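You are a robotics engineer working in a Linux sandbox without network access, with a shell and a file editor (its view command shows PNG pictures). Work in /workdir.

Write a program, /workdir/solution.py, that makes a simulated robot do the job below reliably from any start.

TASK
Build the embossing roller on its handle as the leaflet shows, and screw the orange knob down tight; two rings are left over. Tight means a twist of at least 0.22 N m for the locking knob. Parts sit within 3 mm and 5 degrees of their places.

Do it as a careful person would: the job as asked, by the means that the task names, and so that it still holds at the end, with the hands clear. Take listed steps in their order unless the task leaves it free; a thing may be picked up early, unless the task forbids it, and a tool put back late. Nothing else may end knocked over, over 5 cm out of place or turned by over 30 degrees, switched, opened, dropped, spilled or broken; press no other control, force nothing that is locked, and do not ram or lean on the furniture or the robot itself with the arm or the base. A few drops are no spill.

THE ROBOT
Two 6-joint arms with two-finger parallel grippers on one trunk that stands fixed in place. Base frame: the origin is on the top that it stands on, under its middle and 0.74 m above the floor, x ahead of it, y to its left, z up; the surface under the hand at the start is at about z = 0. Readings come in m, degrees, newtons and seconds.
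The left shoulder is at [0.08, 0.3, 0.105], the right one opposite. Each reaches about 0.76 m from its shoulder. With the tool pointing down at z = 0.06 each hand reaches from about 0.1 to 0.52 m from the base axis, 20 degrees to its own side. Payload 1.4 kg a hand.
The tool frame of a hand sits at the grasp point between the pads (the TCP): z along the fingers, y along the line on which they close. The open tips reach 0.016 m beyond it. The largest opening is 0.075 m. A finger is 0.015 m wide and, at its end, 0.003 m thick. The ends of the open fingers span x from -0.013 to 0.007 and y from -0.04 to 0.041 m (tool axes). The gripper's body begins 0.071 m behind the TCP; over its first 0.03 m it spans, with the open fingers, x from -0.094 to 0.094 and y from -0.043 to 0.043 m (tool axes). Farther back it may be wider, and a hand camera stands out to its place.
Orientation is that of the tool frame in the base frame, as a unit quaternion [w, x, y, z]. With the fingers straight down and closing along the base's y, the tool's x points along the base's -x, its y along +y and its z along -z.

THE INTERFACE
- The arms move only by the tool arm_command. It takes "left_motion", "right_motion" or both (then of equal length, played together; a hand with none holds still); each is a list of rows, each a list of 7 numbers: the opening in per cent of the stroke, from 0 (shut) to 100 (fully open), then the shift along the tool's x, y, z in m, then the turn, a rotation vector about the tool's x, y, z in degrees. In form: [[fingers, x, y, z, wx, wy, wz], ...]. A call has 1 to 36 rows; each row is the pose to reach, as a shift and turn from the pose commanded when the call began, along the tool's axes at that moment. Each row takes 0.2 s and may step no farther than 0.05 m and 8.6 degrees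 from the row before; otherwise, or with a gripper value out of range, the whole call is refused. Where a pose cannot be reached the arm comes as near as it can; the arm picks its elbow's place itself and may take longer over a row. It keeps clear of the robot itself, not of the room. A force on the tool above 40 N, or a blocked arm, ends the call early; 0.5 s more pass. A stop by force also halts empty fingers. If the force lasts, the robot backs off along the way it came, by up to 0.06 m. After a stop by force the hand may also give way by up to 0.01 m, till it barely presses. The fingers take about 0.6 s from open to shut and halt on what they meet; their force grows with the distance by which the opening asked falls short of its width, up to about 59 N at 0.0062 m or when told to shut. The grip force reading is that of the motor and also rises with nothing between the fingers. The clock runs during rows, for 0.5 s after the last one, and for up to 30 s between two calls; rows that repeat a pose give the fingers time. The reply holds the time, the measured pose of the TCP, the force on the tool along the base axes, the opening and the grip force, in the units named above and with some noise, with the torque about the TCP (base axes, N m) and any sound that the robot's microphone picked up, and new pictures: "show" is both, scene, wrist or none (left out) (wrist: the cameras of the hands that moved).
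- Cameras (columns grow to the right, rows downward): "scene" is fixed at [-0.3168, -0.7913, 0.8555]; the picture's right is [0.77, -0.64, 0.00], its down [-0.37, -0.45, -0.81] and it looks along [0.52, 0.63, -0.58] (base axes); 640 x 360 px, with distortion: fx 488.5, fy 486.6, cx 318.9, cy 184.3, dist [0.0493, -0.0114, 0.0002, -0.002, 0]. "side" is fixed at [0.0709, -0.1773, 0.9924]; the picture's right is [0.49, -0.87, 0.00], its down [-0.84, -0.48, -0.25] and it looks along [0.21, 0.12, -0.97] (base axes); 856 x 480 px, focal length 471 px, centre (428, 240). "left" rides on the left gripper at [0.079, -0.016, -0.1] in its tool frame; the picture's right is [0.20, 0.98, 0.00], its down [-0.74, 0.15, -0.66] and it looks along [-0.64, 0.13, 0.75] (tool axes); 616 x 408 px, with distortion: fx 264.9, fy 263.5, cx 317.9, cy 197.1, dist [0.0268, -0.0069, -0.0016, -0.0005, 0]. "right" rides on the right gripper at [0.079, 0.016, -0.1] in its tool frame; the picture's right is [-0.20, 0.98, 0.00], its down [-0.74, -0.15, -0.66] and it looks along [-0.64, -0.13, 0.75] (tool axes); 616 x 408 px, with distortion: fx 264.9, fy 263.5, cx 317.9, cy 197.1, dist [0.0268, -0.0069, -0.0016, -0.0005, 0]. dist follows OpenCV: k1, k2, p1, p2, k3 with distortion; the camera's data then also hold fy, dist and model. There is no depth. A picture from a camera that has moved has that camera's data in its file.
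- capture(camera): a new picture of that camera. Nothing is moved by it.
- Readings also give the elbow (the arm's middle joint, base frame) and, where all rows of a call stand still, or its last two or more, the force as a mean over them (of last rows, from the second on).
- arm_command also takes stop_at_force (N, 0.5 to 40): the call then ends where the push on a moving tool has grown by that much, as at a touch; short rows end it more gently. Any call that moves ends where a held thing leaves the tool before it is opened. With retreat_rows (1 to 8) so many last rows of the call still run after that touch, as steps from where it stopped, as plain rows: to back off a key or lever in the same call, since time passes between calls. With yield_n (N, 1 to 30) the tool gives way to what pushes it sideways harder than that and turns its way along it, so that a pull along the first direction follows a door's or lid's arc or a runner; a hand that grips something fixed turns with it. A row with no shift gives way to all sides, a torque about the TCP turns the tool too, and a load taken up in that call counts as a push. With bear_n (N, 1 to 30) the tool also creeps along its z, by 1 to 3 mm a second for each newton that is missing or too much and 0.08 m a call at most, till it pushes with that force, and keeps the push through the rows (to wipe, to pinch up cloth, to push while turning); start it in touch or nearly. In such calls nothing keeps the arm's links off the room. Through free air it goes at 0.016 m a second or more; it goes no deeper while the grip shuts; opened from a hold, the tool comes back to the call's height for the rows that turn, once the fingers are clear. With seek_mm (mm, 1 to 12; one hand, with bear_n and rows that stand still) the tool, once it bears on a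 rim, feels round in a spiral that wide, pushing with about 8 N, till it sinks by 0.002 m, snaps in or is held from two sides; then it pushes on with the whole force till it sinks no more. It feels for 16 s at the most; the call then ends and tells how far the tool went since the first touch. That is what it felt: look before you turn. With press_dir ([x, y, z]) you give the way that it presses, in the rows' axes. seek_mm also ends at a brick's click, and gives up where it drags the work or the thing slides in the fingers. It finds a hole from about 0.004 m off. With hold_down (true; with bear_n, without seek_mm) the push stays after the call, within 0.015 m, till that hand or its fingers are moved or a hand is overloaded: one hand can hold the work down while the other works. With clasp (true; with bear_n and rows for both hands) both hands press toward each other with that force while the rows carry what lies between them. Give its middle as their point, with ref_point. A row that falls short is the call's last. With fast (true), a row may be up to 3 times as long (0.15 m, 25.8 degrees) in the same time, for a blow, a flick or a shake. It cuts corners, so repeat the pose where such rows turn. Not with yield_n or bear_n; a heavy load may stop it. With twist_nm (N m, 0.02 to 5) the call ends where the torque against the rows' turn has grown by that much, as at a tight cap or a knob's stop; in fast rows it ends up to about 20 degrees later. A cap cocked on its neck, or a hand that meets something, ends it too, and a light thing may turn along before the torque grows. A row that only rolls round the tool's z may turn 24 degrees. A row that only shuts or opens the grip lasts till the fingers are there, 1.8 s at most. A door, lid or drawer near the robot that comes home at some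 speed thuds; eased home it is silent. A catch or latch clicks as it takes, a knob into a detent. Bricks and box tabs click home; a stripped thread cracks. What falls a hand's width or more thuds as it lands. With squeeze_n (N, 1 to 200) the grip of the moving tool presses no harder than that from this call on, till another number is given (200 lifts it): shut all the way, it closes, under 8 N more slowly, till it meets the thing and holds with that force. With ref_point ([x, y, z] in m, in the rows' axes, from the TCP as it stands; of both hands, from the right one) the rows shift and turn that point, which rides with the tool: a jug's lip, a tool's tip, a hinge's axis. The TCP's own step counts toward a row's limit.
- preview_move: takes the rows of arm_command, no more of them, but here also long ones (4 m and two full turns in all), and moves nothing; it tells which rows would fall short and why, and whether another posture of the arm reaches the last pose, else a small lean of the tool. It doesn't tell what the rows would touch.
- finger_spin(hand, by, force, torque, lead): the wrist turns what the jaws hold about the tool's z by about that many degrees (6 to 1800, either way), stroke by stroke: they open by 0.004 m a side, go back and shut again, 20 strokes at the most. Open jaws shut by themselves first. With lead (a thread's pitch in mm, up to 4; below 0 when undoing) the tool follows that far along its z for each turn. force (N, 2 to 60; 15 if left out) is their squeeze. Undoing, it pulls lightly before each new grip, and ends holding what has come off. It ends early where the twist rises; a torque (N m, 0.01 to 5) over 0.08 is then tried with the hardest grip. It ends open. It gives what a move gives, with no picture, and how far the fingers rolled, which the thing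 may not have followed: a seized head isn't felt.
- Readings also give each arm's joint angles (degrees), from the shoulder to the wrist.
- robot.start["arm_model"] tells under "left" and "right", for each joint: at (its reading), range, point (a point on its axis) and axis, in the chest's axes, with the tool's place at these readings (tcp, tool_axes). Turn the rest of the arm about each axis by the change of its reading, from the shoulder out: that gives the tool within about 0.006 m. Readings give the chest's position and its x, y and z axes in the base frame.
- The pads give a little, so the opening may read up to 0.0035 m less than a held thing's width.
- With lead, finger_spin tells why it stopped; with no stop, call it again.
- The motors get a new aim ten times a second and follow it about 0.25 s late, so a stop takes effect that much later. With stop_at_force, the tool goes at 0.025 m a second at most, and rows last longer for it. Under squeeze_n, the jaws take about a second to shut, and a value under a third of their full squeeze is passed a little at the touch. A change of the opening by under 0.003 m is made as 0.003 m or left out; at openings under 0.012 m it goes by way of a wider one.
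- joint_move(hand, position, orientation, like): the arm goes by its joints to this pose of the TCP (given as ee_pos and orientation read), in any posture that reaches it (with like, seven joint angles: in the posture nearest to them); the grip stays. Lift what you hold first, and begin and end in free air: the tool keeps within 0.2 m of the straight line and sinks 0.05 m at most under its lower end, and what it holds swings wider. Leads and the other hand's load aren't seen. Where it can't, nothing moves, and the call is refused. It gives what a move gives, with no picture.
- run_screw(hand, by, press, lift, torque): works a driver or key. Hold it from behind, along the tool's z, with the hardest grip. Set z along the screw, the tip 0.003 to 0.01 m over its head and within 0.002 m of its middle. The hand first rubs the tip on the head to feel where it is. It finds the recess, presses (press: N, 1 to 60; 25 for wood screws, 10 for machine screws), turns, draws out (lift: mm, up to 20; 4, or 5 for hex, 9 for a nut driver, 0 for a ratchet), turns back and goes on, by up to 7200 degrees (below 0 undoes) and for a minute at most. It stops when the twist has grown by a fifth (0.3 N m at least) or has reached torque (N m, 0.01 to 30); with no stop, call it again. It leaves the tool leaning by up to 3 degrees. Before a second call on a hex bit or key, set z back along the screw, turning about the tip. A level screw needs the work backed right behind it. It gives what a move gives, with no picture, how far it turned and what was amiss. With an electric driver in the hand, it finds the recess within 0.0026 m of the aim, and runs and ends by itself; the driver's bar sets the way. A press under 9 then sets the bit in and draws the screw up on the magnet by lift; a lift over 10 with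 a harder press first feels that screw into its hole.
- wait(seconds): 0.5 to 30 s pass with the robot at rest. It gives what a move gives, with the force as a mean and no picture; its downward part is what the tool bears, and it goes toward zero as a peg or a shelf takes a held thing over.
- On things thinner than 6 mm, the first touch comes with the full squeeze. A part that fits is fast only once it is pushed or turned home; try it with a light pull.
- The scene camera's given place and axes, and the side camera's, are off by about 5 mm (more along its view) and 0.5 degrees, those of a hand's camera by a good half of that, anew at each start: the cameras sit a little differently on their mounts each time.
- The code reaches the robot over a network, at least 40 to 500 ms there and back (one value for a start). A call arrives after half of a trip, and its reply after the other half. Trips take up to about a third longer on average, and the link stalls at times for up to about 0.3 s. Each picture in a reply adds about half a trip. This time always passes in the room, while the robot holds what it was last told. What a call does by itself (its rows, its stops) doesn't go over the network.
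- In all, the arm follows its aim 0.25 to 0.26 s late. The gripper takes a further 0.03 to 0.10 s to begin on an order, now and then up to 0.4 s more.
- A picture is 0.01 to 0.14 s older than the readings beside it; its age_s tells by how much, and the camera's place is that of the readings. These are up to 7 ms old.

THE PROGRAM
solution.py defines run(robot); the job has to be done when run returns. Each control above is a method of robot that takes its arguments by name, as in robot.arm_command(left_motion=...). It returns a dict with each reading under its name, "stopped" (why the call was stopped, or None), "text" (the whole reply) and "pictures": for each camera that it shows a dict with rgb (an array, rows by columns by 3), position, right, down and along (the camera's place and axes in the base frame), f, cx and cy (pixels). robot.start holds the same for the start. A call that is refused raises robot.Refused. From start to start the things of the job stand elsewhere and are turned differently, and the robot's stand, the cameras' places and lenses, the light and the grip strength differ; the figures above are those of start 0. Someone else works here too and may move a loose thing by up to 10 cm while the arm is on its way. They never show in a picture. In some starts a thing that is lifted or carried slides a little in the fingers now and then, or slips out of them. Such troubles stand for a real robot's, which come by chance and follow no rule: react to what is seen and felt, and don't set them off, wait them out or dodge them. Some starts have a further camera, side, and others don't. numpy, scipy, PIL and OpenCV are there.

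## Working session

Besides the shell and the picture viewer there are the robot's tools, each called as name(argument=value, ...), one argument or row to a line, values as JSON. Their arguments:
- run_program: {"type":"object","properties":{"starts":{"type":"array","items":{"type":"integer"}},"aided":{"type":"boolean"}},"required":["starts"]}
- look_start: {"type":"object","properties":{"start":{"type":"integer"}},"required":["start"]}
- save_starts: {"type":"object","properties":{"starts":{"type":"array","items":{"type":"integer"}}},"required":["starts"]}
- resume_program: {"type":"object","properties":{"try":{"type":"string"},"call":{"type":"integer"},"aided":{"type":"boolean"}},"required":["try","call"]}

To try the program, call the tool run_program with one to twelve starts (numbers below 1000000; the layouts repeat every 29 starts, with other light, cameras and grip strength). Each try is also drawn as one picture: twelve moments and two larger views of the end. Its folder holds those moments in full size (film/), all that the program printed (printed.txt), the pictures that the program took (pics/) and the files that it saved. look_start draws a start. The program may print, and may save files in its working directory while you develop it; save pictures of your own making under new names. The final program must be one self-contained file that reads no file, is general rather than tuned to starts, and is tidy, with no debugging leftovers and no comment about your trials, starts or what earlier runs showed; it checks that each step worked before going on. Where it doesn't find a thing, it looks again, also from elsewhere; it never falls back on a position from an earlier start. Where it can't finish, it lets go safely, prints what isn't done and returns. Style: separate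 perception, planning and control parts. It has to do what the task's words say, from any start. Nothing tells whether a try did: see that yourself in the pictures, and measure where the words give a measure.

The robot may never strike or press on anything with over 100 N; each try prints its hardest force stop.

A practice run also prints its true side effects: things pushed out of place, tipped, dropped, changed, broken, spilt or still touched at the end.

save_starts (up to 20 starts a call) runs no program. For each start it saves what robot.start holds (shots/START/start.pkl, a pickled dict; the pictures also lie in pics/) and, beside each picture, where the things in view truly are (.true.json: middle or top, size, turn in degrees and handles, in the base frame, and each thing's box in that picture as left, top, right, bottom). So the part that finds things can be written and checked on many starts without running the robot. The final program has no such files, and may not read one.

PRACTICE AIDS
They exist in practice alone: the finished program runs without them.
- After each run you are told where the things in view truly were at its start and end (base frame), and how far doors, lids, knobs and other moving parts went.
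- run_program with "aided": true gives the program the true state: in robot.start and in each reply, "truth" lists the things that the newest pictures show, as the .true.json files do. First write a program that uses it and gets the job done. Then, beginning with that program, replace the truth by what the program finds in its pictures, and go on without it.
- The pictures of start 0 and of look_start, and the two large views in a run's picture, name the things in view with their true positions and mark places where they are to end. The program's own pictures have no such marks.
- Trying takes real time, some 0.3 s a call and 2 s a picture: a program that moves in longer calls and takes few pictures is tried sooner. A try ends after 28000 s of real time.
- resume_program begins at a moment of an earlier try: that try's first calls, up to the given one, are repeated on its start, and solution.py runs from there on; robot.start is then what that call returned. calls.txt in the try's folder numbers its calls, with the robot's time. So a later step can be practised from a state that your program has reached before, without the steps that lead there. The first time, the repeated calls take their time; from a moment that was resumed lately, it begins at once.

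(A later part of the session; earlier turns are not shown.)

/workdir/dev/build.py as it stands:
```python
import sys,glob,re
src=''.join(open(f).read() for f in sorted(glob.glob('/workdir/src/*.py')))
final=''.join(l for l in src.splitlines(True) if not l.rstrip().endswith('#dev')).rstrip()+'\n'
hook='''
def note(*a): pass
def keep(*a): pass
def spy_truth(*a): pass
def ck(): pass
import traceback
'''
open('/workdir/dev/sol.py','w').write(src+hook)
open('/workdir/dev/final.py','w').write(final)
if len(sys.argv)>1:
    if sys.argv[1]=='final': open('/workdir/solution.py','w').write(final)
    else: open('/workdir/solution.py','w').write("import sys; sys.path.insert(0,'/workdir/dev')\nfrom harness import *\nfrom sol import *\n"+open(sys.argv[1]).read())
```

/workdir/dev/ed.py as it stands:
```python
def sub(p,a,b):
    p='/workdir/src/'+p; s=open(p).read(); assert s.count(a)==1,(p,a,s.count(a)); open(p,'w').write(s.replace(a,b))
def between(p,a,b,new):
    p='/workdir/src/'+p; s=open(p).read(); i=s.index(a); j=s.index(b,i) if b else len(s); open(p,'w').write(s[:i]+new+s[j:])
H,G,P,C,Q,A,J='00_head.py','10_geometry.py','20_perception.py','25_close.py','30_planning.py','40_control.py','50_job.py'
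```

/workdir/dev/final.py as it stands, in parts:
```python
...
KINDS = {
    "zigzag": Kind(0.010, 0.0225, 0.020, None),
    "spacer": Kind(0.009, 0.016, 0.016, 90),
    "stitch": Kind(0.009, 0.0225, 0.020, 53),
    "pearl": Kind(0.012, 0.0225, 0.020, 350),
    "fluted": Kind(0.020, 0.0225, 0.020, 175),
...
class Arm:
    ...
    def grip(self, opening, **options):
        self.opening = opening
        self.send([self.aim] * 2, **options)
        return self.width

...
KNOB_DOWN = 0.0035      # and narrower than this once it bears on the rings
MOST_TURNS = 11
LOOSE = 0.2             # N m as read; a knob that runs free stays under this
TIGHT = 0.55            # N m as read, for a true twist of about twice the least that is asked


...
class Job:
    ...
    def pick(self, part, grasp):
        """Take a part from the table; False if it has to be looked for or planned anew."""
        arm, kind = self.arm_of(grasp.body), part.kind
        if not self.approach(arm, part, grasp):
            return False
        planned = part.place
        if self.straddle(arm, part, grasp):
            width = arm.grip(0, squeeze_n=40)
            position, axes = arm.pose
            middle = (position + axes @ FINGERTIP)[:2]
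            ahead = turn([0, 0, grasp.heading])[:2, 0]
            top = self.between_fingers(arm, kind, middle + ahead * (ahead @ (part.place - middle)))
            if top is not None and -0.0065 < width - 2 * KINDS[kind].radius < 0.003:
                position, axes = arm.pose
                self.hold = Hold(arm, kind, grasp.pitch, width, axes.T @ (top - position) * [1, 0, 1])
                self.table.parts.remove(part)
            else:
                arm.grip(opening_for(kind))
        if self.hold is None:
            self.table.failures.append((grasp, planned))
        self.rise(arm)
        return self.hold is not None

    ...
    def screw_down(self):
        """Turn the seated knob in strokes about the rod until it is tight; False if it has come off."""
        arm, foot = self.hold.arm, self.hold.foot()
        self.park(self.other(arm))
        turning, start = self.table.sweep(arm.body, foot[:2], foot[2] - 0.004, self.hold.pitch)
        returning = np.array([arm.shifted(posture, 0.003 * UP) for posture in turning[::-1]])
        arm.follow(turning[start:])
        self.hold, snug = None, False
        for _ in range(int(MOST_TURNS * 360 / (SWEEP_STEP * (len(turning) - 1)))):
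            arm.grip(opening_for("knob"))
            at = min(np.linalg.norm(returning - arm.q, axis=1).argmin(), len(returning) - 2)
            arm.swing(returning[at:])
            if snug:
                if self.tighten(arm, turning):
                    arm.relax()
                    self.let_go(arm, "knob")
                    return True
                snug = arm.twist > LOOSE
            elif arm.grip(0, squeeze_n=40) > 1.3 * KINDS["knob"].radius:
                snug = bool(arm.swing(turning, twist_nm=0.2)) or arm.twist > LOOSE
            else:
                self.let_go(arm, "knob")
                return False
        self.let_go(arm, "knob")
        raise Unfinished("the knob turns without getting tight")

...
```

```bash
cd /workdir; cat src/20_perception* src/25_close*
```

```text
# ===================================================================== perception


class View:
    """A hand camera's picture; its place follows from the arm's present calibration."""

    def __init__(self, picture, body, q):
        self.image = np.asarray(picture["rgb"], np.float32)
        self.matrix = np.array([[picture["f"], 0, picture["cx"]],
                                [0, picture.get("fy", picture["f"]), picture["cy"]], [0, 0, 1.0]])
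        self.distortion = np.array(picture.get("dist", np.zeros(5)), float)
        self.body, self.q = body, q
        self.place()

    def __getstate__(self): return dict(self.__dict__, image=self.image.astype(np.uint8))  #dev
    def __setstate__(self, s): self.__dict__ = dict(s, image=s["image"].astype(np.float32))  #dev
    def place(self):
        self.position, self.axes = self.body.camera(self.q)

    def pixels(self, local):
        """Pixels of points given in the camera's frame."""
        depth = np.maximum(local[..., 2], 1e-4)
        x, y = local[..., 0] / depth, local[..., 1] / depth
        k1, k2, p1, p2, k3 = self.distortion
        r2 = np.minimum(x * x + y * y, 3.0)
        gain = 1 + r2 * (k1 + r2 * (k2 + r2 * k3))
        u = x * gain + 2 * p1 * x * y + p2 * (r2 + 2 * x * x)
        v = y * gain + 2 * p2 * x * y + p1 * (r2 + 2 * y * y)
        return np.stack([u, v], -1) * self.matrix.diagonal()[:2] + self.matrix[:2, 2]

    def project(self, points):
        return self.pixels((points - self.position) @ self.axes)

    def rays(self, pixels):
        pixels = np.asarray(pixels, float)
        flat = cv2.undistortPoints(pixels.reshape(-1, 1, 2), self.matrix, self.distortion)[:, 0]
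        return (unit(np.c_[flat, np.ones(len(flat))]) @ self.axes.T).reshape(pixels.shape[:-1] + (3,))

    def at_height(self, pixels, height):
        rays = self.rays(pixels)
        return self.position + rays * ((height - self.position[2]) / rays[..., 2])[..., None]

    def sample(self, pixels, image=None):
        image = self.image if image is None else image
        grid = np.asarray(pixels, np.float32).reshape(-1, pixels.shape[-2], 2)
        values = cv2.remap(image, grid, None, cv2.INTER_LINEAR, borderMode=cv2.BORDER_REPLICATE)
        return values.reshape(pixels.shape[:-1] + image.shape[2:])

    def shows(self, pixels, margin=0):
        size = np.array(self.image.shape[1::-1]) - 1
        return ((pixels >= margin) & (pixels <= size - margin)).all(-1)


@dataclass
class Sighting:
    kind: str
    view: View
    pixel: np.ndarray   # the middle of the part's top

    @property
    def point(self):
        return self.view.at_height(self.pixel, KINDS[self.kind].height)

    @property
    def steepness(self):
        return -self.view.rays(self.pixel)[2]


CELL = 0.0015
TABLE_GRID = np.stack(np.meshgrid(np.arange(-0.03, 0.58, CELL), np.arange(-0.55, 0.5, CELL),
                                  [0.01], indexing="ij"), -1)[:, :, 0]


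def band_kernel(inner, outer):
    n = int(outer / CELL) + 1
    radius = np.hypot(*np.mgrid[-n:n + 1, -n:n + 1]) * CELL
    kernel = ((radius >= inner) & (radius <= outer)).astype(np.float32)
    return kernel / kernel.sum()


def peaks(score, threshold):
    """The cells where a score is highest within 15 mm."""
    cells = np.argwhere((score > threshold) & (score == cv2.dilate(score, np.ones((21, 21)))))
    return [tuple(cell) for i, cell in enumerate(cells) if np.all(np.abs(cells[:i] - cell).max(1) > 10)]


def kind_of(colour):
    hue, saturation, _ = colorsys.rgb_to_hsv(*np.maximum(colour, 1.0))
    if saturation < 0.2:
        return "zigzag"
    gaps = {name: abs((kind.hue - 360 * hue + 180) % 360 - 180)
            for name, kind in KINDS.items() if kind.hue is not None and name != "knob"}
    return min(gaps, key=gaps.get)


def bore_middle(view, point):
    """The pixel in the middle of the dark bore that lies near a point; None if there is none."""
    y, x = np.mgrid[-20:21, -20:21] * 0.0005
    radius = np.hypot(x, y)
    for _ in range(2):
        grid = point + np.stack([x, y, 0 * x], -1)
        patch = view.sample(view.project(grid))
        face = np.median(patch[(radius > 0.0085) & (radius < 0.01)], 0)
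        darkness = face.max() - patch[..., face.argmax()]
        depth = max(np.percentile(darkness[radius < 0.005], 40), 1.0)
        weight = np.clip((darkness / depth - 0.3) / 0.4, 0, 1) * (radius < 0.0085) + 1e-9
        point = np.average(grid.reshape(-1, 3), 0, weight.ravel())
    return view.project(point) if depth > 0.12 * face.max() else None


def coloured(image, kind, margin=0.0):
    """Where a picture has the colour of a kind of part, with a margin of saturation, as ones and zeros."""
    hue, saturation, value = cv2.split(cv2.cvtColor(image, cv2.COLOR_RGB2HSV))
    if KINDS[kind].hue is None:
        return ((saturation < 0.2) & (value > 60)).astype(np.float32)
    spread, least = (14, 0.38) if kind == "knob" else (19, 0.22)
    near = np.abs((hue - KINDS[kind].hue + 180) % 360 - 180) < spread
    return (near & (saturation > least + margin) & (value > 45)).astype(np.float32)


def circle(radius, height=0.0, count=32):
    angle = np.linspace(0, 2 * np.pi, count, endpoint=False)
    return np.c_[radius * np.cos(angle), radius * np.sin(angle), np.full(count, height)]


def knob_middle(view, point):
    """The pixel in the middle of the knob's top, from its outline round a point; None if unseen."""
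    surface = np.concatenate([circle(radius, height - KINDS["knob"].height) for radius, height in KNOB_PROFILE])
    orange = coloured(view.image, "knob") > 0
    hidden = (view.image.max(-1) < 70) & ~orange
    for margin in (25, 15, 9, 5, 5):
        outline = view.project(point + surface).astype(np.float32)
        shape = np.zeros(orange.shape, np.uint8)
        cv2.fillConvexPoly(shape, np.int32(16 * cv2.convexHull(outline)), 255, cv2.LINE_8, 4)
        seen = np.argwhere(orange & (cv2.dilate(shape, np.ones((margin, margin))) > 0))
        expected = np.argwhere((shape > 0) & ~hidden)
        if min(len(seen), len(expected)) < 50:
            return None
        point = view.at_height(view.project(point) + (seen.mean(0) - expected.mean(0))[::-1], point[2])
    return view.project(point)


def find_parts(view):
    """Rings (a dark bore in an even face) and the knob (an orange disc) on the table."""
    grid = TABLE_GRID
    pixels = view.project(grid)
    usable = view.shows(pixels) & (unit(grid - view.position)[..., 2] < -0.3)
    top = view.sample(pixels)
    level = np.log(top + 12)
    face_band = band_kernel(0.008, 0.0125)
    usable = cv2.filter2D(usable.astype(np.float32), -1, face_band) > 0.999
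    face = cv2.filter2D(level, -1, face_band)
    spread = np.sqrt(np.maximum((cv2.filter2D(level * level, -1, face_band) - face * face).mean(-1), 0))
    depth = (face - cv2.filter2D(level, -1, band_kernel(0, 0.003))).max(-1)
    score = depth / (spread + 0.04) * (usable & (face.max(-1) > np.log(80)))
    found = [Sighting(kind_of(np.exp(face[cell]) - 12), view, bore_middle(view, grid[cell]))
             for cell in peaks(score, 8.0)]

    orange = coloured(top, "knob", 0.17)
    score = cv2.filter2D(orange, -1, band_kernel(0, 0.019)) - cv2.filter2D(orange, -1, band_kernel(0.032, 0.04))
    for cell in peaks(score * usable, 0.7):
        middle = view.at_height(pixels[cell], KINDS["knob"].height / 2)
        found.append(Sighting("knob", view, knob_middle(view, np.r_[middle[:2], KINDS["knob"].height])))
    return [sighting for sighting in found if sighting.pixel is not None]


def find_fingertips(views):
    """Pixels of the open fingers' tips: the dark shape that stays put in all pictures."""
    view = views[0]
    value = np.percentile([v.image.max(-1) for v in views], 70, axis=0).astype(np.float32)
    origin, axes = view.body.given_mount
    tips = []
    for sign in (-1, 1):
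        u, v = view.pixels((FINGERTIP + [0, sign * 0.039, 0] - origin) @ axes).astype(int)
        window = cv2.resize(value[v - 32:v + 48, u - 32:u + 32], None, fx=4, fy=4, interpolation=cv2.INTER_CUBIC)
        dark = window < (np.percentile(window, 5) + np.median(window[:60])) / 2
        labels = cv2.connectedComponents(dark.astype(np.uint8))[1]
        rows, columns = np.nonzero(labels == np.bincount(labels[-1][dark[-1]]).argmax())
        tip = np.array([columns[rows < rows.min() + 8].mean(), rows.min()])
        tips.append((tip + 0.5) / 4 - 0.5 + [u - 32, v - 32])
    return np.array(tips)


def gather(sightings, reach):
    """Group the sightings that show the same part, the steepest views first."""
    groups = []
    for sighting in sorted(sightings, key=lambda s: -s.steepness):
        point = sighting.point
        near = [(np.linalg.norm(point - middle), i) for i, (middle, group) in enumerate(groups)
                if group[0].kind == sighting.kind and all(s.view is not sighting.view for s in group)]
        if near and min(near)[0] < reach / sighting.steepness:
            groups[min(near)[1]][1].append(sighting)
        else:
            groups.append((point, [sighting]))
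    return [group for _, group in groups]


def calibrate(bodies, views, tips):
    """Fit both arms' joint offsets and camera mounts so that all views agree on the rings."""
    spreads = np.array([1.0, 1.5, 1.5, 2.5, 2.5, 3.5] + [0.003] * 3 + [0.3] * 3)
    tip_points = FINGERTIP + [[0, -0.039, -0.001], [0, 0.039, -0.001]]
    sightings = [s for view in views for s in find_parts(view) if s.kind != "knob"]
    values = np.zeros((2, 12))

    def apply(flat):
        for body, row in zip(bodies, flat[:24].reshape(2, 12)):
            body.correct(row * spreads)

    for reach, scale in ((0.045, 8.0), (0.015, 3.0), (0.008, 1.5)):
        groups = [group for group in gather(sightings, reach) if len(group) > 1]
        if len(groups) < 4:
            raise Unfinished("too few rings in sight to take the arms' measure")
        heights = [KINDS[group[0].kind].height for group in groups]
        seen = [[(i, s) for i, group in enumerate(groups) for s in group if s.view.body is body] for body in bodies]
        data = [(np.array([i for i, _ in pairs], int), np.array([s.view.q for _, s in pairs]).reshape(-1, 6),
                 np.array([s.pixel for _, s in pairs]).reshape(-1, 2)) for pairs in seen]
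        lenses = [next(view for view in views if view.body is body) for body in bodies]

        def misfit(flat):
            apply(flat)
            marks = np.c_[flat[24:].reshape(-1, 2) / 1000, heights]
            terms = [flat[:24]]
            for body, lens, (index, postures, pixels) in zip(bodies, lenses, data):
                position, axes = body.camera(postures)
                error = lens.pixels(np.einsum("ni,nij->nj", marks[index] - position, axes)) - pixels
                terms.append((error / (1 + (error ** 2).sum(1, keepdims=True) / scale ** 2) ** 0.25).ravel() / 1.5)
                terms.append((lens.pixels((tip_points - body.mount[0]) @ body.mount[1]) - tips[body.side]).ravel() / 0.2)
            return np.concatenate(terms)

        guess = np.r_[values.ravel(), 1000 * np.concatenate([group[0].point[:2] for group in groups])]
        fit = least_squares(misfit, guess, max_nfev=25)
        values = fit.x[:24].reshape(2, 12)
        apply(fit.x)
        for view in views:
            view.place()
        note("calibrate", len(groups), "groups", sum(map(len, groups)), "of", len(sightings), "rms", np.sqrt(np.mean(fit.fun ** 2)))  #dev


def rod_evidence(view, feet):
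    """How much the picture looks like a grey upright rod standing at each foot (x, y)."""
    across = unit(np.cross(UP, np.c_[feet - view.position[:2], np.zeros(len(feet))]))
    offsets = np.array([-0.008, -0.003, 0.003, 0.008])
    total = np.zeros(len(feet))
    for height in np.linspace(COLLAR_TOP + 0.015, ROD_TOP - 0.008, 10):
        pixels = view.project(np.c_[feet, np.full(len(feet), height)][:, None] + across[:, None] * offsets[:, None])
        colour = view.sample(pixels)
        value = np.log(colour.max(-1) + 5)
        contrast = np.minimum(value[:, 0] - value[:, 1], value[:, 3] - value[:, 2])
        inner = colour[:, 1:3].mean(1)
        grey = (np.ptp(inner, axis=1) < 0.3 * inner.max(1)) & (inner.max(1) > 70)
        total += np.clip(contrast / 0.15, 0, 1) * (grey & view.shows(pixels).all(1))
    return total / 10


def find_rod(views):
    """The rod's foot (x, y), where the most views agree on it."""
    middle, reach, step = np.array([0.35, 0.0]), np.array([0.18, 0.28]), 0.004
    for _ in range(2):
        axes = [np.arange(m - r, m + r, step) for m, r in zip(middle, reach)]
        feet = np.stack(np.meshgrid(*axes), -1).reshape(-1, 2)
        votes = sum(rod_evidence(view, feet) ** 2 for view in views)
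        weight = np.maximum(votes - 0.85 * votes.max(), 0) + 1e-12
        middle = feet[votes.argmax()] if step > 0.001 else np.average(feet, 0, weight)
        reach, step = np.array([0.01, 0.01]), 0.0005
    note("rod", middle, votes.max())  #dev
    return middle if votes.max() > 1.2 else None


def facing(view, point):
    """The level direction that runs across the line of sight to a point."""
    return unit(np.cross(UP, point - view.position))


def summit(values, score):
    """Where a sampled score peaks, between the samples."""
    weight = np.maximum(score - score.max() + 0.12 * abs(score.max()), 0) + 1e-12
    weight *= np.abs(values - values[score.argmax()]) < 6 * (values[1] - values[0])
    return np.average(values, 0, weight)


def top_middle(view, kind, guess):
    """The middle of a part's top, at the height of a guess near it; None if it isn't there."""
    pixel = knob_middle(view, guess) if kind == "knob" else bore_middle(view, guess)
    return None if pixel is None else view.at_height(pixel, guess[2])


def rod_offset(view, tip, lowest):
    """How far the rod's tip lies to the side of a guess, as this view has it; None if unseen."""
    across = facing(view, tip)
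    drops = np.arange(0.003, min(max(tip[2] - lowest, 0.012), 0.05), 0.0005)
    offsets = np.arange(-0.022, 0.022, 0.00025)
    radius, blur = round(ROD_RADIUS / 0.00025), max(2, round(np.linalg.norm(tip - view.position) / 0.06))
    best = 0.0, None
    for lean in np.linspace(-0.06, 0.06, 9):
        points = tip - drops[:, None, None] * UP + (offsets + lean * drops[:, None])[..., None] * across
        colour = view.sample(view.project(points))
        level = np.log(colour + 20)
        edge = np.tanh(np.linalg.norm(np.roll(level, blur, 1) - np.roll(level, -blur, 1), axis=-1) / 0.5)
        tinted = np.clip(np.ptp(colour, axis=-1) / (colour.max(-1) + 20) / 0.15 - 1.5, 0, 1).mean(0)
        edge = edge.mean(0)
        score = np.sqrt(np.roll(edge, radius) * np.roll(edge, -radius))
        score *= 1 - np.convolve(tinted, np.full(2 * radius - 7, 1 / (2 * radius - 7)), "same")
        inner = slice(2 * radius, -2 * radius)
        if score[inner].max() > best[0]:
            best = score[inner].max(), summit(offsets[inner], score[inner])
    note("rod_offset", best[0], best[1])  #dev
    return best[1] * across if best[0] > 0.2 else None


def fit_outline(view, mask, outline, outward, reach=0.014):
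    """The shift, across the line of sight and upward, that lays an outline on a mask's edge; None if none does."""
    steps = np.arange(-reach, reach, 0.00025)
    across = facing(view, outline.mean(0))
    shifts = (steps[:, None, None] * across + steps[:, None] * UP)[:, :, None]
    score = np.mean([view.sample(view.project(outline - depth * outward + shifts), mask).mean(-1) * np.sign(depth)
                     for depth in (-0.0015, -0.0005, 0.0005, 0.0015)], 0) * 2
    note("fit_outline", score.max(), summit(steps, score.max(1)), summit(steps, score.max(0)))  #dev
    if score.max() < 0.3:
        return None
    return summit(steps, score.max(1)) * across + summit(steps, score.max(0)) * UP


def finger_offset(view, position, axes, width):
    """How far another hand's near finger lies from where its readings have it; None if unseen."""
    side = np.sign((view.position - position) @ axes[:, 1]) * (width / 2 + 0.002)
    corners = np.array([[-0.0255, side, -0.008], [-0.004, side, 0.016], [0.007, side, 0.016], [0.007, side, 0.003]])
    along = np.linspace(0.1, 0.9, 12)[:, None]
    outline = np.concatenate([a + along * (b - a) for a, b in zip(corners, corners[1:])])
    outward = np.repeat(np.cross(unit(np.diff(corners, axis=0)), [0, 1, 0]), len(along), 0)
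    value = view.image.max(-1)
    over_finger = position + np.linspace([-0.03, side, -0.015], [0.01, side, -0.015], 30) @ axes.T
    darkness = np.clip((np.percentile(view.sample(view.project(over_finger), value), 30) + 28 - value) / 22, 0, 1)
    return fit_outline(view, darkness, position + outline @ axes.T, outward @ axes.T)


def part_offset(view, kind, foot):
    """How far a coloured part's foot lies from a guess, in a view from the side; None if unseen."""
    shape, across, mask = KINDS[kind], facing(view, foot), coloured(view.image, kind)
    along = np.linspace(0, 1, 8)[:, None]
    halves = []
    for side in (-1, 1):
        flank = side * (shape.radius - 0.0004) * across + (0.3 + 0.45 * along) * min(shape.height, 0.014) * UP
        angles = side * np.radians(30 + 32 * along)
        rim = shape.face * (np.sin(angles) * across + np.cos(angles) * np.cross(UP, across))
        halves.append((foot + np.r_[flank, rim], np.repeat([side * across, -UP], len(along), 0)))
    offset = fit_outline(view, mask, *map(np.concatenate, zip(*halves)))
    if offset is None:
        return None
    each = [fit_outline(view, mask, outline + offset, outward, 0.004) for outline, outward in halves]
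    return offset if each[0] is None or each[1] is None else offset + np.mean(each, 0)


def knob_gap(view, seat):
    """How far the knob's foot stands over the top of the finished stack, `seat`; None if unseen."""
    offset = part_offset(view, "knob", seat + 0.007 * UP)
    if offset is None:
        return None
    lower, upper, top = LEAFLET_ORDER[-3:]
    across = facing(view, seat)
    angles = np.radians(np.linspace(-35, 35, 15))[:, None]
    seam = (seat + offset * [1, 1, 0] - (KINDS[top].height + KINDS[upper].height) * UP
            + KINDS[upper].radius * (np.sin(angles) * across + np.cos(angles) * np.cross(UP, across)))
    steps = np.arange(-0.009, 0.009, 0.00025)
    contrast = coloured(view.image, upper) - coloured(view.image, lower)
    score = np.mean([view.sample(view.project(seam + (steps[:, None, None] + rise) * UP), contrast).mean(-1) * np.sign(rise)
                     for rise in (-0.002, -0.001, 0.001, 0.002)], 0)
    note("seam", score.max(), summit(steps, score))  #dev
    return 0.007 + offset[2] - summit(steps, score) if score.max() > 0.4 else None


def ring_on_rod(view, kind, seat):
    """Whether a ring lies on the rod with its foot at `seat`: its face then hides the rod there."""
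    strip = seat + (KINDS[kind].height / 2 - 0.0025) * UP + np.linspace(-0.01, 0.01, 21)[:, None] * facing(view, seat)
    pixels = view.project(strip)
    brightness = view.sample(pixels).max(-1)
    note("ring_on_rod", kind, view.sample(pixels, coloured(view.image, kind)).mean(), np.percentile(brightness, 10) / np.percentile(brightness, 90))  #dev
    white_on_collar = KINDS[kind].hue is None and seat[2] < COLLAR_TOP + 0.001
    if white_on_collar and np.percentile(brightness, 10) < 0.85 * np.percentile(brightness, 90):
        return False
    return view.sample(pixels, coloured(view.image, kind)).mean() > 0.7
```

```bash
cd /workdir; cat src/30_planning*; cat dev/harness.py; cat dev/summ.py
```

```text
# ======================================================================= planning

HOVER = 0.055           # from here the hand comes straight down on a part
ROOM = 0.025            # kept between a travelling arm and everything else
CRUISE = 0.07           # the least height of a travelling hand
SWEEP_STEP = 2.5        # between the postures of a stroke about the rod
LEAFLET_GAP = 0.145     # the leaflet's foot stands this far behind the rod
LEAFLET_LEAN = 0.5
NEXT_KIT = 0.405        # the letter tiles of the next workplace begin this far left of the rod
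PARKED = (-25, 0.23, 0.2, 16)   # heading, radius, height and pitch about the arm's base
WAYPOINTS = ((0.2, 0.1, 5), (0.2, 0.2, 15), (0.28, 0.1, 28), (0.28, 0.18, 28), (0.3, 0.27, 30),
             (0.36, 0.1, 30), (0.36, 0.18, 30), (0.36, 0.28, 36), (0.44, 0.14, 32))     # the same, at any heading
SIDESTEPS = np.array([[15, 0, 0, 0, 0, 0], [0, 10, -10, 0, 0, 0], [15, 10, -10, 0, 0, 0], [-15, 10, -10, 0, 0, 0]])


@dataclass(eq=False)
class Part:
    kind: str
    place: np.ndarray


@dataclass
class Grasp:
    body: Body
    heading: float
    pitch: float
    cost: float

    @property
    def axes(self):
        return hand_axes(self.heading, self.pitch)

    def position(self, place, lift=0.0):
        """The TCP that has the fingertips `lift` over the table on both sides of a part."""
        pad_middle = 0.00016 * (34 - self.pitch) * turn([0, 0, self.heading])[:, 0]
        return np.r_[place[:2], lift] - pad_middle - self.axes @ FINGERTIP

    def posture(self, place, lift, slack=1.5):
        return self.body.solve(self.position(place, lift), self.axes, slack=slack)


def opening_for(kind):
    return 2 * KINDS[kind].radius + 0.02


def hand_spheres(opening):
    """Spheres (x, y, z, radius) that cover fingers, gripper, wrist and camera, in tool axes."""
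    spheres = []
    for z, front, thickness in ((0.013, -0.006, 0.003), (0.005, -0.014, 0.004), (-0.005, -0.025, 0.006),
                                (-0.017, -0.038, 0.009), (-0.031, -0.055, 0.016), (-0.052, -0.097, 0.0235)):
        radius = max(thickness / 2, 0.003)
        for x in np.linspace(0.007 - radius, front + radius, 2 + int(-front / 0.02)):
            spheres += [(x, sign * (opening / 2 + thickness - radius), z, radius) for sign in (-1, 1)]
    spheres += [(x, y, -0.074, 0.014) for x in (-0.081, -0.057, -0.033, -0.008) for y in (-0.029, 0, 0.029)]
    spheres += [(-0.045, 0, -0.11, 0.035), (-0.045, 0, -0.15, 0.035), (-0.085, 0, -0.166, 0.04),
                (-0.045, 0, -0.2, 0.04), (0.02, 0, -0.113, 0.02), (0.055, 0, -0.111, 0.02),
                (0.085, 0.016, -0.107, 0.018), (0.085, -0.016, -0.107, 0.018)]
    return np.array(spheres)


def arm_spheres(body, postures, opening):
    """Centres and radii of spheres over the hand and, last, ten over the forearm and upper arm."""
    position, axes, joints, _ = body.chain.frames(np.atleast_2d(postures) + body.offsets)
    hand = hand_spheres(opening)
    along = np.linspace(0, 1, 5)[:, None]
    links = [joints[:, None, i] * (1 - along) + joints[:, None, i - 1] * along for i in (3, 2)]
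    centres = np.concatenate([position[:, None] + hand[:, :3] @ axes.transpose(0, 2, 1), *links], 1)
    return centres, np.r_[hand[:, 3], np.full(10, 0.045)]


def sphere_gap(centres, radii, others, other_radii):
    distance = np.linalg.norm(centres[:, :, None] - others[:, None], axis=-1)
    return (distance - radii[:, None] - other_radii).min((1, 2))


class Table:
    """What stands on the table, and ways round it."""

    def __init__(self, bodies):
        self.bodies = bodies
        self.rod = None
        self.parts = []
        self.stack = []
        self.locked = False
        self.failures = []      # grasps that came to nothing, each with its place

    def other(self, body):
        return next(other for other in self.bodies if other is not body)

    @property
    def stack_top(self):
        return COLLAR_TOP + sum(KINDS[kind].height for kind in self.stack)

    def columns(self, without=None):
        """Upright cylinders (x, y, radius, bottom, top): trunk, arms' feet, stand, handle, tiles and parts."""
        columns = [(0, 0, 0.06, 0, 0.04), (0, 0, 0.03, 0, 1.0)]
        columns += [(*body.chain.base, 0.055, 0, 0.12) for body in self.bodies]
        columns += [(self.rod[0], self.rod[1] + y, 0.036, 0, 0.005) for y in (-0.017, 0.017)]
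        columns += [(*self.rod, radius, 0, top) for radius, top in ((0.037, 0.036), (0.016, COLLAR_TOP), (0.007, ROD_TOP))]
        columns += [(self.rod[0] + x, self.rod[1] + NEXT_KIT, 0.028, 0, 0.024) for x in np.arange(-0.12, 0.1, 0.03)]
        if self.stack:
            columns.append((*self.rod, 0.0235, COLLAR_TOP, self.stack_top))
        columns += [(*part.place, KINDS[part.kind].radius, 0, KINDS[part.kind].height)
                    for part in self.parts if part is not without]
        return np.array(columns)

    def clearance(self, body, postures, opening, without=None, other=None):
        """The least gap at each posture between the arm and all but the table top."""
        centres, radii = arm_spheres(body, postures, opening)
        hand, columns = centres[:, :-10], self.columns(without)
        beside = np.linalg.norm(centres[:, :-5, None, :2] - columns[:, :2], axis=-1) - columns[:, 2]
        above = np.maximum(centres[:, :-5, None, 2] - columns[:, 4], columns[:, 3] - centres[:, :-5, None, 2])
        distance = np.hypot(np.maximum(beside, 0), np.maximum(above, 0)) + np.minimum(np.maximum(beside, above), 0)
        before_leaflet = self.rod[0] + LEAFLET_GAP + LEAFLET_LEAN * hand[..., 2] - hand[..., 0]
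        gaps = [(distance.min(2) - radii[:-5]).min(1), (before_leaflet - radii[:-10]).min(1),
                sphere_gap(hand, radii[:-10], centres[:, -4:], radii[-4:])]
        if other is not None:
            gaps.append(sphere_gap(centres, radii, *other))
        return np.min(gaps, 0)

    def route(self, body, start, goal, opening, other):
        """Postures from start to goal with straight joint moves between them, as roomy as can be had."""
        lattice = [body.polar(heading, *rest) for rest in WAYPOINTS for heading in range(-45, 91, 15)]
        sidesteps = [end + sign * step for end in (start, goal) for sign in (-1, 1) for step in SIDESTEPS]
        nodes = np.array([start, goal] + [q for q in lattice + sidesteps if q is not None and body.chain.slack(q) > 1])
        for room in (ROOM, 0.6 * ROOM, 0.3 * ROOM):
            path = self.search(body, nodes, opening, other, room)
            if path:
                return list(nodes[path[1:]])
        raise Unfinished(f"no free way for the {body.side} arm")

    def search(self, body, nodes, opening, other, room):
        """The shortest free path from the first node to the second, as indices; None if there is none."""
        places = body.pose(nodes)[0]
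        end_gaps = self.clearance(body, nodes[:2], opening, other=other)

        def free(postures):
            at = body.pose(postures)[0]
            away = np.linalg.norm(at[:, None] - places[:2], axis=-1)
            gap = np.minimum((end_gaps + 0.15 * away).min(1), room) - 0.003
            height = np.minimum((places[:2, 2] + 0.15 * away).min(1), CRUISE) - 0.003
            return (self.clearance(body, postures, opening, other=other) > gap) & (at[:, 2] > height)

        def length(i, j):
            return np.linalg.norm(places[i] - places[j]) + 0.001 * np.linalg.norm(nodes[i] - nodes[j])

        usable, done = np.flatnonzero(free(nodes)), set()
        queue = [(0.0, 0.0, [0])]
        while queue:
            _, cost, path = heapq.heappop(queue)
            here = path[-1]
            if here in done:
                continue
            if here and not free(np.linspace(nodes[path[-2]], nodes[here], int(length(path[-2], here) / 0.02) + 3)).all():
                continue
            if here == 1:
                return path
            done.add(here)
            for there in set(usable) - done:
                total = cost + length(here, there) + 0.05
                heapq.heappush(queue, (total + length(there, 1), total, path + [there]))
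        return None

    def rod_pitch(self, body):
        """The least pitch at which a hand can hold a part over the rod; None if it is too much."""
        above = np.r_[self.rod, ROD_TOP + 0.045]
        for pitch in range(28, 39, 2):
            if body.solve(above, hand_axes(body.chain.heading(above), pitch), slack=2.5) is not None:
                return pitch
        return None

    def shoulder_gap(self, body, posture):
        """How far the robot's own readings put the hand from the other arm's shoulder, which it shuns."""
        centres, radii = arm_spheres(body, posture - body.offsets, STROKE)
        return np.min(np.linalg.norm(centres[0, :-10, :2] - self.other(body).chain.base, axis=1) - radii[:-10])

    def discredit(self, grasp, place):
        """What a grasp costs for being like those that have failed."""
        return sum(0.7 + (abs(grasp.heading - failed.heading) < 25) for failed, where in self.failures
                   if failed.body is grasp.body and np.linalg.norm(place - where) < 0.04)

    def grasp(self, body, part, pitches, least_gap=0.005):
        """The best way for one arm to take a part at one of these pitches; None if there is none."""
        other = self.other(body)
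        centres, radii = arm_spheres(other, other.polar(*PARKED), STROKE)
        options = []
        for pitch in pitches:
            for swing in range(-90, 91, 10):
                grasp = Grasp(body, body.chain.heading(part.place) + swing, pitch, 0.0)
                ends = [grasp.posture(part.place, lift, slack=4) for lift in (0, HOVER)]
                if ends[0] is None or ends[1] is None or grasp.posture(part.place, HOVER + 0.03, slack=-20) is None:
                    continue
                gap = self.clearance(body, np.linspace(*ends, 4), opening_for(part.kind), part, (centres, radii + 0.02)).min()
                if gap > least_gap:
                    reach = np.linalg.norm(part.place - body.chain.base)
                    grasp.cost = ((swing / 60) ** 2 + abs(pitch - pitches[0]) / 20 + (abs(reach - 0.35) / 0.2) ** 2
                                  + 150 * max(0.018 - gap, 0) + 80 * max(0.095 - self.shoulder_gap(body, ends[0]), 0)
                                  + self.discredit(grasp, part.place))
                    options.append(grasp)
        return min(options, key=lambda grasp: grasp.cost, default=None)

    def grasp_for_rod(self, part):
        """The best grasp with which the part can go straight onto the rod; None if there is none."""
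        least = [(body, self.rod_pitch(body)) for body in self.bodies]
        options = [self.grasp(body, part, range(pitch, 39, 5)) for body, pitch in least if pitch]
        return min(filter(None, options), key=lambda grasp: grasp.cost, default=None)

    def any_grasp(self, part):
        options = [self.grasp(body, part, range(28, -9, -6), 0.0) for body in self.bodies]
        return min(filter(None, options), key=lambda grasp: grasp.cost, default=None)

    def free_spot(self, body, pitch, kind):
        """An open place before the stand for this hand to set a part down, and how it reaches there."""
        columns = self.columns()
        spots = [self.rod + radius * turn([0, 0, angle])[:2, 0]
                 for radius in (0.12, 0.15, 0.18, 0.21) for angle in range(100, 261, 10)]

        def crowding(spot):
            room = np.min(np.linalg.norm(columns[:, :2] - spot, axis=1) - columns[:, 2])
            return 40 * max(0.075 - room, 0) + 2 * abs(spot[1])

        options = []
        for spot in sorted(spots, key=crowding):
            part = Part(kind, spot)
            if (there := self.grasp(body, part, [pitch])) and (again := self.grasp_for_rod(part)):
                options.append((crowding(spot) + there.cost + again.cost, part, there))
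            if len(options) > 5:
                break
        if not options:
            raise Unfinished("no room to set a part down")
        return min(options, key=lambda option: option[0])[1:]

    def watch(self, holder, spheres):
        """The roomiest posture from which the other hand's camera sees the rod's tip from the holder's side."""
        helper, options = self.other(holder), []
        for angle in (90, 100, 110, 80):
            grasp = Grasp(helper, holder.chain.heading(self.rod) + np.sign(holder.chain.base[1]) * angle, 30, 0.0)
            posture = grasp.posture(self.rod - 0.14 * turn([0, 0, grasp.heading])[:2, 0], 0.18)
            if posture is not None:
                way = np.linspace(helper.polar(*PARKED), posture, 20)
                options.append((min(self.clearance(helper, way, STROKE, other=spheres).min(), 0.7 * ROOM), posture))
        return max(options, key=lambda option: option[0], default=(0, None))[1]

    def sweep(self, body, middle, height, pitch):
        """Evenly spaced postures, clockwise, that turn a hand about the rod as far as it can go."""
        heading = body.chain.heading(middle)
        halves = []
        for sign in (1, -1):
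            halves.append([])
            for swing in np.arange(0, 60, SWEEP_STEP):
                grasp = Grasp(body, heading + sign * swing, pitch, 0.0)
                if grasp.posture(middle, height + 0.006, slack=3) is None:
                    break
                halves[-1].append(grasp.posture(middle, height, slack=0))
        if min(map(len, halves)) < 6:
            raise Unfinished(f"the {body.side} hand can't turn about the rod")
        return np.array(halves[0][::-1] + halves[1][1:]), len(halves[0]) - 1


import sys, os, pickle, time, traceback, numpy as np
sys.path.insert(0,'/workdir/dev')
import sol
np.set_printoptions(linewidth=200,suppress=True,precision=4)
class Spy:
    def __init__(s,robot,n=0):
        s._r=robot; s.n=n; s.start=robot.start; s.Refused=robot.Refused; s.truth={}; s.t=0; s.f=open('dev.txt','w'); s.last=robot.start; s.job=None
        sol.note=s.note; sol.keep=s.keep; sol.spy=s; sol.ck=lambda:ck(s,s.job); sol.spy_truth=lambda k:(true_of(s,k,[.38,0,.25]),true_of(s,'handle'))
    def note(s,*a):
        print(f'[{s.n} t{s.t:.0f}]',*[f'{x:.4g}' if isinstance(x,float) else x for x in a],file=s.f,flush=True)
    def keep(s,tag,obj):
        os.makedirs('keep',exist_ok=True)
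        pickle.dump((obj,s.last.get('truth')),open(f'keep/{s.n:04d}_{tag}.pkl','wb'))
    def __reduce__(s): return (int,(s.n,))
    def __getattr__(s,name):
        f=getattr(s._r,name)
        def call(**k):
            r=f(**k); s.n+=1; s.t=r.get('time',s.t); s.last=r
            extra=[l for l in r['text'].split('\n') if l and not l.startswith(('time','left_','right_','chest')) and 'joints allow' not in l]
            if extra or r.get('stopped'): s.note('   reply:',name,r.get('stopped'),extra)
            return r
        return call
def resume(robot,path):
    n=int(path.split('ck_')[1].split('.')[0]); robot=Spy(robot,n)
    x=pickle.load(open(path,'rb')); J=x[0] if isinstance(x,tuple) else x
    for a in J.arms: a.robot=robot
    robot.job=J
    return robot,x
def true_of(robot,name,near=None):
    T=[t for t in robot.last.get('truth',[]) if name in t['name']]
    if near is not None: T=sorted(T,key=lambda t:np.linalg.norm(np.array(t['centre'])-near))[:1]
    return [(t['centre'],t.get('tilt'),t.get('yaw')) for t in T]

def ck(robot,x): pickle.dump(x,open('ck_%d.pkl'%robot.n,'wb')); robot.note('CHECKPOINT')
import sys,glob,re
for d in sorted(d for p in sys.argv[1:] for d in glob.glob(f'/workdir/runs/{p}*')):
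    L=open(d+'/dev.txt').read().split('\n'); out=[]; strokes=0; tight=[]; sh=0; tz=0; maxF=0
    for l in L:
        m=re.match(r'\[(\d+) t\d+\] (.*)',l)
        if not m: continue
        n,l=m.groups(); w=l.split()
        if l.startswith('pick'):
            x=re.findall(r'-?\d+\.?\d*(?:e-?\d+)?',l); out.append(f"{w[1][:4]}{'L' if 'left' in l else 'R'}"+(f'(s{float(x[2]):.0f}p{x[3]}c{float(x[4]):.1f})' if float(x[4])>1.5 else '')); sh=tz=0
        elif l.startswith('touch z'): tz+=1
        elif l.startswith('shift'): sh+=1
        elif l.startswith('MOUNTED'): out[-1]+=f':{tz}/{sh}'
        elif l.startswith('stroke'): strokes+=1
        elif l.startswith('tighten'): tight.append(w[1])
        elif l.startswith(('knob gap','final gap')): out.append(f'gap{w[2][:6]}')
        elif l.startswith('set down'): out.append('setdown')
        elif l.startswith('parts'): out.append(f"parts{l.count('(')}")
        elif 'reply' in l:
            if 'torque grew' not in l: out.append(f'<{n}:'+re.sub(r'reply: arm_command |the commanded pose.*|stopped in ','',l).strip()[:70]+'>')
        elif re.match('[A-Z]{3}',l) and not l.startswith('CHECK'): out.append(f'<{n}:{l[:22]}>')
    print(d.split('/')[-1],' '.join(out),'strokes',strokes,'tight',len(tight),*tight[-3:])
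```

```bash
cd /workdir; for d in runs/022_*; do echo $d; grep -E "stroke|tighten|final gap|crack" $d/dev.txt | tail -12 | cut -c1-140 | awk '{printf "%s | ", $0} END {print ""}'; done; grep -il "crack" runs/0[12]*/dev.txt runs/0[12]*/calls.txt | head
```

```text
runs/022_start100
[668 t1615] stroke False 0.04 0.0348 | [672 t1629] stroke False 0.09 0.0347 | [676 t1643] stroke False 0.08 0.0347 | [680 t1657] stroke True 0.28 0.0349 | [684 t1668] tighten 0.32 | [685 t1669] tighten 0.34 | [686 t1671] tighten 0.38 | [687 t1672] tighten 0.43 | [688 t1674] tighten 0.51 | [689 t1675] tighten 0.53 | [690 t1677] tighten 0.62 | [695 t1688] final gap 0.0007046 ([([0.385, -0.01, 0.198], 0, -79.0)], [([0.385, -0.01, 0.103], 0, -91.0)]) | 
runs/022_start50
[656 t1518] stroke False 0.05 0.0349 | [660 t1532] stroke False 0.11 0.0353 | [664 t1546] stroke False 0.08 0.0349 | [668 t1561] stroke False 0.08 0.0349 | [672 t1576] stroke False 0.07 0.0353 | [676 t1591] stroke False 0.05 0.0349 | [680 t1607] stroke False 0.09 0.0349 | [684 t1621] stroke False 0.06 0.0349 | [688 t1635] stroke True 0.64 0.0349 | [693 t1646] tighten 0.46 | [694 t1647] tighten 0.64 | [699 t1658] final gap 0.0007835 ([([0.385, -0.01, 0.199], 0, -108.0)], [([0.385, -0.01, 0.103], 0, -90.0)]) | 
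runs/022_start61
[699 t1648] stroke False 0.08 0.0347 | [703 t1663] stroke False 0.04 0.035 | [707 t1677] stroke False 0.15 0.0347 | [711 t1688] stroke True -0.03 0.0348 | [715 t1695] tighten 0.3 | [716 t1696] tighten 0.36 | [717 t1698] tighten 0.39 | [718 t1699] tighten 0.46 | [719 t1701] tighten 0.5 | [720 t1702] tighten 0.54 | [721 t1704] tighten 0.59 | [726 t1715] final gap 0.0009346 ([([0.385, -0.01, 0.198], 0, 123.0)], [([0.385, -0.01, 0.103], 0, -91.0)]) | 
runs/022_start67
[1196 t2364] stroke False 0.08 0.0346 | [1200 t2382] stroke False 0.07 0.0348 | [1204 t2399] stroke False 0.09 0.0348 | [1208 t2416] stroke False 0.08 0.0346 | [1212 t2434] stroke False 0.07 0.0346 | [1216 t2452] stroke False 0.09 0.0346 | [1220 t2470] stroke False 0.07 0.0348 | [1224 t2487] stroke True 0.44 0.0346 | [1228 t2497] tighten 0.42 | [1229 t2499] tighten 0.54 | [1230 t2500] tighten 0.65 | [1235 t2510] final gap 0.0004694 ([([0.335, -0.06, 0.198], 0, 133.0)], [([0.335, -0.06, 0.103], 0, -91.0)]) | 
runs/022_start78
[619 t1274] stroke True 0.29 0.0346 | [623 t1284] tighten 0.29 | [624 t1285] tighten 0.31 | [625 t1286] tighten 0.35 | [626 t1287] tighten 0.39 | [627 t1288] tighten 0.42 | [628 t1290] tighten 0.44 | [629 t1291] tighten 0.47 | [630 t1292] tighten 0.37 | [631 t1293] tighten 0.51 | [632 t1294] tighten 0.57 | [637 t1303] final gap 0.0007468 ([([0.385, -0.01, 0.198], 0, -173.0)], [([0.385, -0.01, 0.103], 0, -92.0)]) | 
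runs/022_start85
[624 t1288] stroke True -0.09 0.0348 | [628 t1294] tighten 0.03 | [629 t1295] tighten 0.03 | [630 t1296] tighten 0.05 | [631 t1297] tighten 0.03 | [632 t1298] tighten 0.06 | [633 t1300] tighten 0.07 | [633 t1300] stroke False 0.07 0.0345 | [637 t1311] stroke True 1.06 0.035 | [641 t1321] tighten 0.42 | [642 t1322] tighten 0.57 | [648 t1333] final gap 7.198e-05 ([([0.335, 0.04, 0.198], 0, -62.0)], [([0.335, 0.04, 0.103], 0, -90.0)]) | 
runs/022_start86
[708 t1511] stroke False 0.07 0.0348 | [712 t1524] stroke False 0.07 0.0348 | [716 t1538] stroke False 0.04 0.0348 | [720 t1552] stroke False 0.07 0.0348 | [724 t1566] stroke False 0.08 0.0348 | [728 t1579] stroke False 0.08 0.0346 | [732 t1594] stroke False 0.05 0.0338 | [736 t1608] stroke False 0.07 0.0343 | [740 t1622] stroke True 0.61 0.0346 | [744 t1632] tighten 0.47 | [745 t1633] tighten 0.66 | [750 t1643] final gap 0.0007209 ([([0.335, -0.06, 0.198], 0, 103.0)], [([0.335, -0.06, 0.103], 0, -91.0)]) | 
runs/022_start87
[536 t1167] stroke False 0.07 0.035 | [540 t1180] stroke False 0.09 0.0347 | [544 t1193] stroke False 0.08 0.0347 | [548 t1206] stroke False 0.07 0.035 | [552 t1218] stroke False 0.07 0.0347 | [556 t1231] stroke False 0.11 0.0347 | [560 t1244] stroke False 0.04 0.0347 | [564 t1256] stroke False 0.09 0.0347 | [568 t1269] stroke True 0.49 0.035 | [572 t1278] tighten 0.49 | [573 t1279] tighten 0.56 | [578 t1289] final gap 0.0006685 ([([0.385, -0.01, 0.198], 0, -100.0)], [([0.385, -0.01, 0.103], 0, -91.0)]) | 
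runs/022_start91
[765 t1707] stroke False 0.05 0.0348 | [769 t1723] stroke False 0.08 0.0347 | [773 t1737] stroke False 0.06 0.0347 | [777 t1752] stroke False 0.09 0.0348 | [781 t1768] stroke False 0.09 0.0348 | [785 t1782] stroke False 0.04 0.0348 | [789 t1797] stroke True 0.39 0.035 | [793 t1807] tighten 0.46 | [794 t1808] tighten 0.55 | [795 t1810] tighten 0.53 | [796 t1811] tighten 0.57 | [801 t1822] final gap 0.001343 ([([0.385, -0.01, 0.198], 0, 80.0)], [([0.385, -0.01, 0.103], 0, -91.0)]) | 
runs/022_start93
[523 t1169] stroke False 0.06 0.035 | [527 t1184] stroke False 0.09 0.035 | [531 t1199] stroke False 0.08 0.035 | [535 t1214] stroke False 0.07 0.035 | [539 t1229] stroke False 0.07 0.0347 | [543 t1244] stroke False 0.11 0.035 | [547 t1260] stroke False 0.06 0.0347 | [551 t1277] stroke False 0.13 0.035 | [555 t1293] stroke True 0.92 0.035 | [560 t1303] tighten 0.52 | [561 t1305] tighten 0.69 | [566 t1315] final gap 0.0003004 ([([0.335, 0.04, 0.198], 0, 157.0)], [([0.335, 0.04, 0.103], 0, -91.0)]) | 
runs/022_start94
[631 t1294] stroke False 0.1 0.0347 | [635 t1310] stroke False 0.08 0.0347 | [639 t1327] stroke False 0.07 0.0347 | [643 t1343] stroke False 0.09 0.0345 | [647 t1359] stroke False 0.09 0.035 | [651 t1377] stroke False 0.06 0.035 | [655 t1393] stroke True -0.07 0.0345 | [659 t1399] tighten 0.47 | [660 t1400] tighten 0.53 | [661 t1402] tighten 0.54 | [662 t1403] tighten 0.6 | [667 t1413] final gap 0.0002706 ([([0.335, 0.04, 0.198], 0, -58.0)], [([0.335, 0.04, 0.103], 0, -90.0)]) | 
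runs/022_start97
[529 t1273] stroke False 0.05 0.0349 | [533 t1288] stroke False 0.05 0.0351 | [537 t1302] stroke False 0.06 0.0351 | [541 t1317] stroke False 0.1 0.0351 | [545 t1332] stroke False 0.04 0.0351 | [549 t1346] stroke False 0.05 0.0351 | [553 t1361] stroke False 0.06 0.0351 | [557 t1376] stroke True 0.41 0.0349 | [561 t1386] tighten 0.41 | [562 t1387] tighten 0.55 | [563 t1389] tighten 0.58 | [568 t1400] final gap 0.00155 ([([0.385, -0.01, 0.198], 0, 142.0)], [([0.385, -0.01, 0.103], 0, -91.0)]) | 
```

```bash
cd /workdir/dev; cat > e_5.py <<'EOF'
from ed import *
sub(J,'''            elif arm.grip(0, squeeze_n=40) > 1.3 * KINDS["knob"].radius:''','''            elif arm.grip(0, squeeze_n=LIGHT_GRIP) > 1.3 * KINDS["knob"].radius:''')
sub(J,'''            width = arm.grip(0, squeeze_n=40)''','''            width = arm.grip(0, squeeze_n=CARRYING_GRIP)''')
sub(J,'''MOST_TURNS = 11
''','''MOST_TURNS = 11
CARRYING_GRIP = 40      # N
LIGHT_GRIP = 16         # N; in a brisk stroke the fingers slip on the knob before they can strain its thread
''')
EOF
python3 e_5.py; python3 build.py full.py; python3 -c "import sol"; grep -n -B12 -A8 "stroke True 1.06" ../runs/022_start85/dev.txt | cut -c1-200; cat ../solution.py
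```

```text
558-[619 t1281] tighten 0.06
559-[620 t1282] tighten 0.02
560-[620 t1282] stroke False 0.02 0.0348
561-[624 t1288]    reply: arm_command stopped in row 4 (left hand): the torque grew by the amount asked; the commanded pose is now the measured one ['stopped in row 4 (left hand): the torque grew by t
562-[624 t1288] stroke True -0.09 0.0348
563-[628 t1294] tighten 0.03
564-[629 t1295] tighten 0.03
565-[630 t1296] tighten 0.05
566-[631 t1297] tighten 0.03
567-[632 t1298] tighten 0.06
568-[633 t1300] tighten 0.07
569-[633 t1300] stroke False 0.07 0.0345
570:[637 t1311] stroke True 1.06 0.035
571-[641 t1321] tighten 0.42
572-[642 t1322] tighten 0.57
573-[645 t1326]    reply: arm_command None ['left hand out of reach, approached as far as the arm can: row 6 (row 6: joint 4 at its end (1 is at the shoulder); short by 0.008 m and 0.0 degrees)']
574-[646 t1327] slide left err [27.5806  6.2122 -8.9073] F [ 0.3  0.7 -1. ]
575-[647 t1332] move left err [ 0.1874  0.6286 -1.6674] [-0.01  0.22  0.07  0.12  0.22  0.11]
576-[648 t1333] fit_outline 0.7203 0.001507 -0.004495
577-[648 t1333] seam 0.999 0.002433
578-[648 t1333] final gap 7.198e-05 ([([0.335, 0.04, 0.198], 0, -62.0)], [([0.335, 0.04, 0.103], 0, -90.0)])
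import sys; sys.path.insert(0,'/workdir/dev')
from harness import *
from sol import *
def run(robot):
    robot=Spy(robot)
    try: sol.run(robot)
    except Exception: robot.note('CRASH',traceback.format_exc())
    robot.note('END')
```

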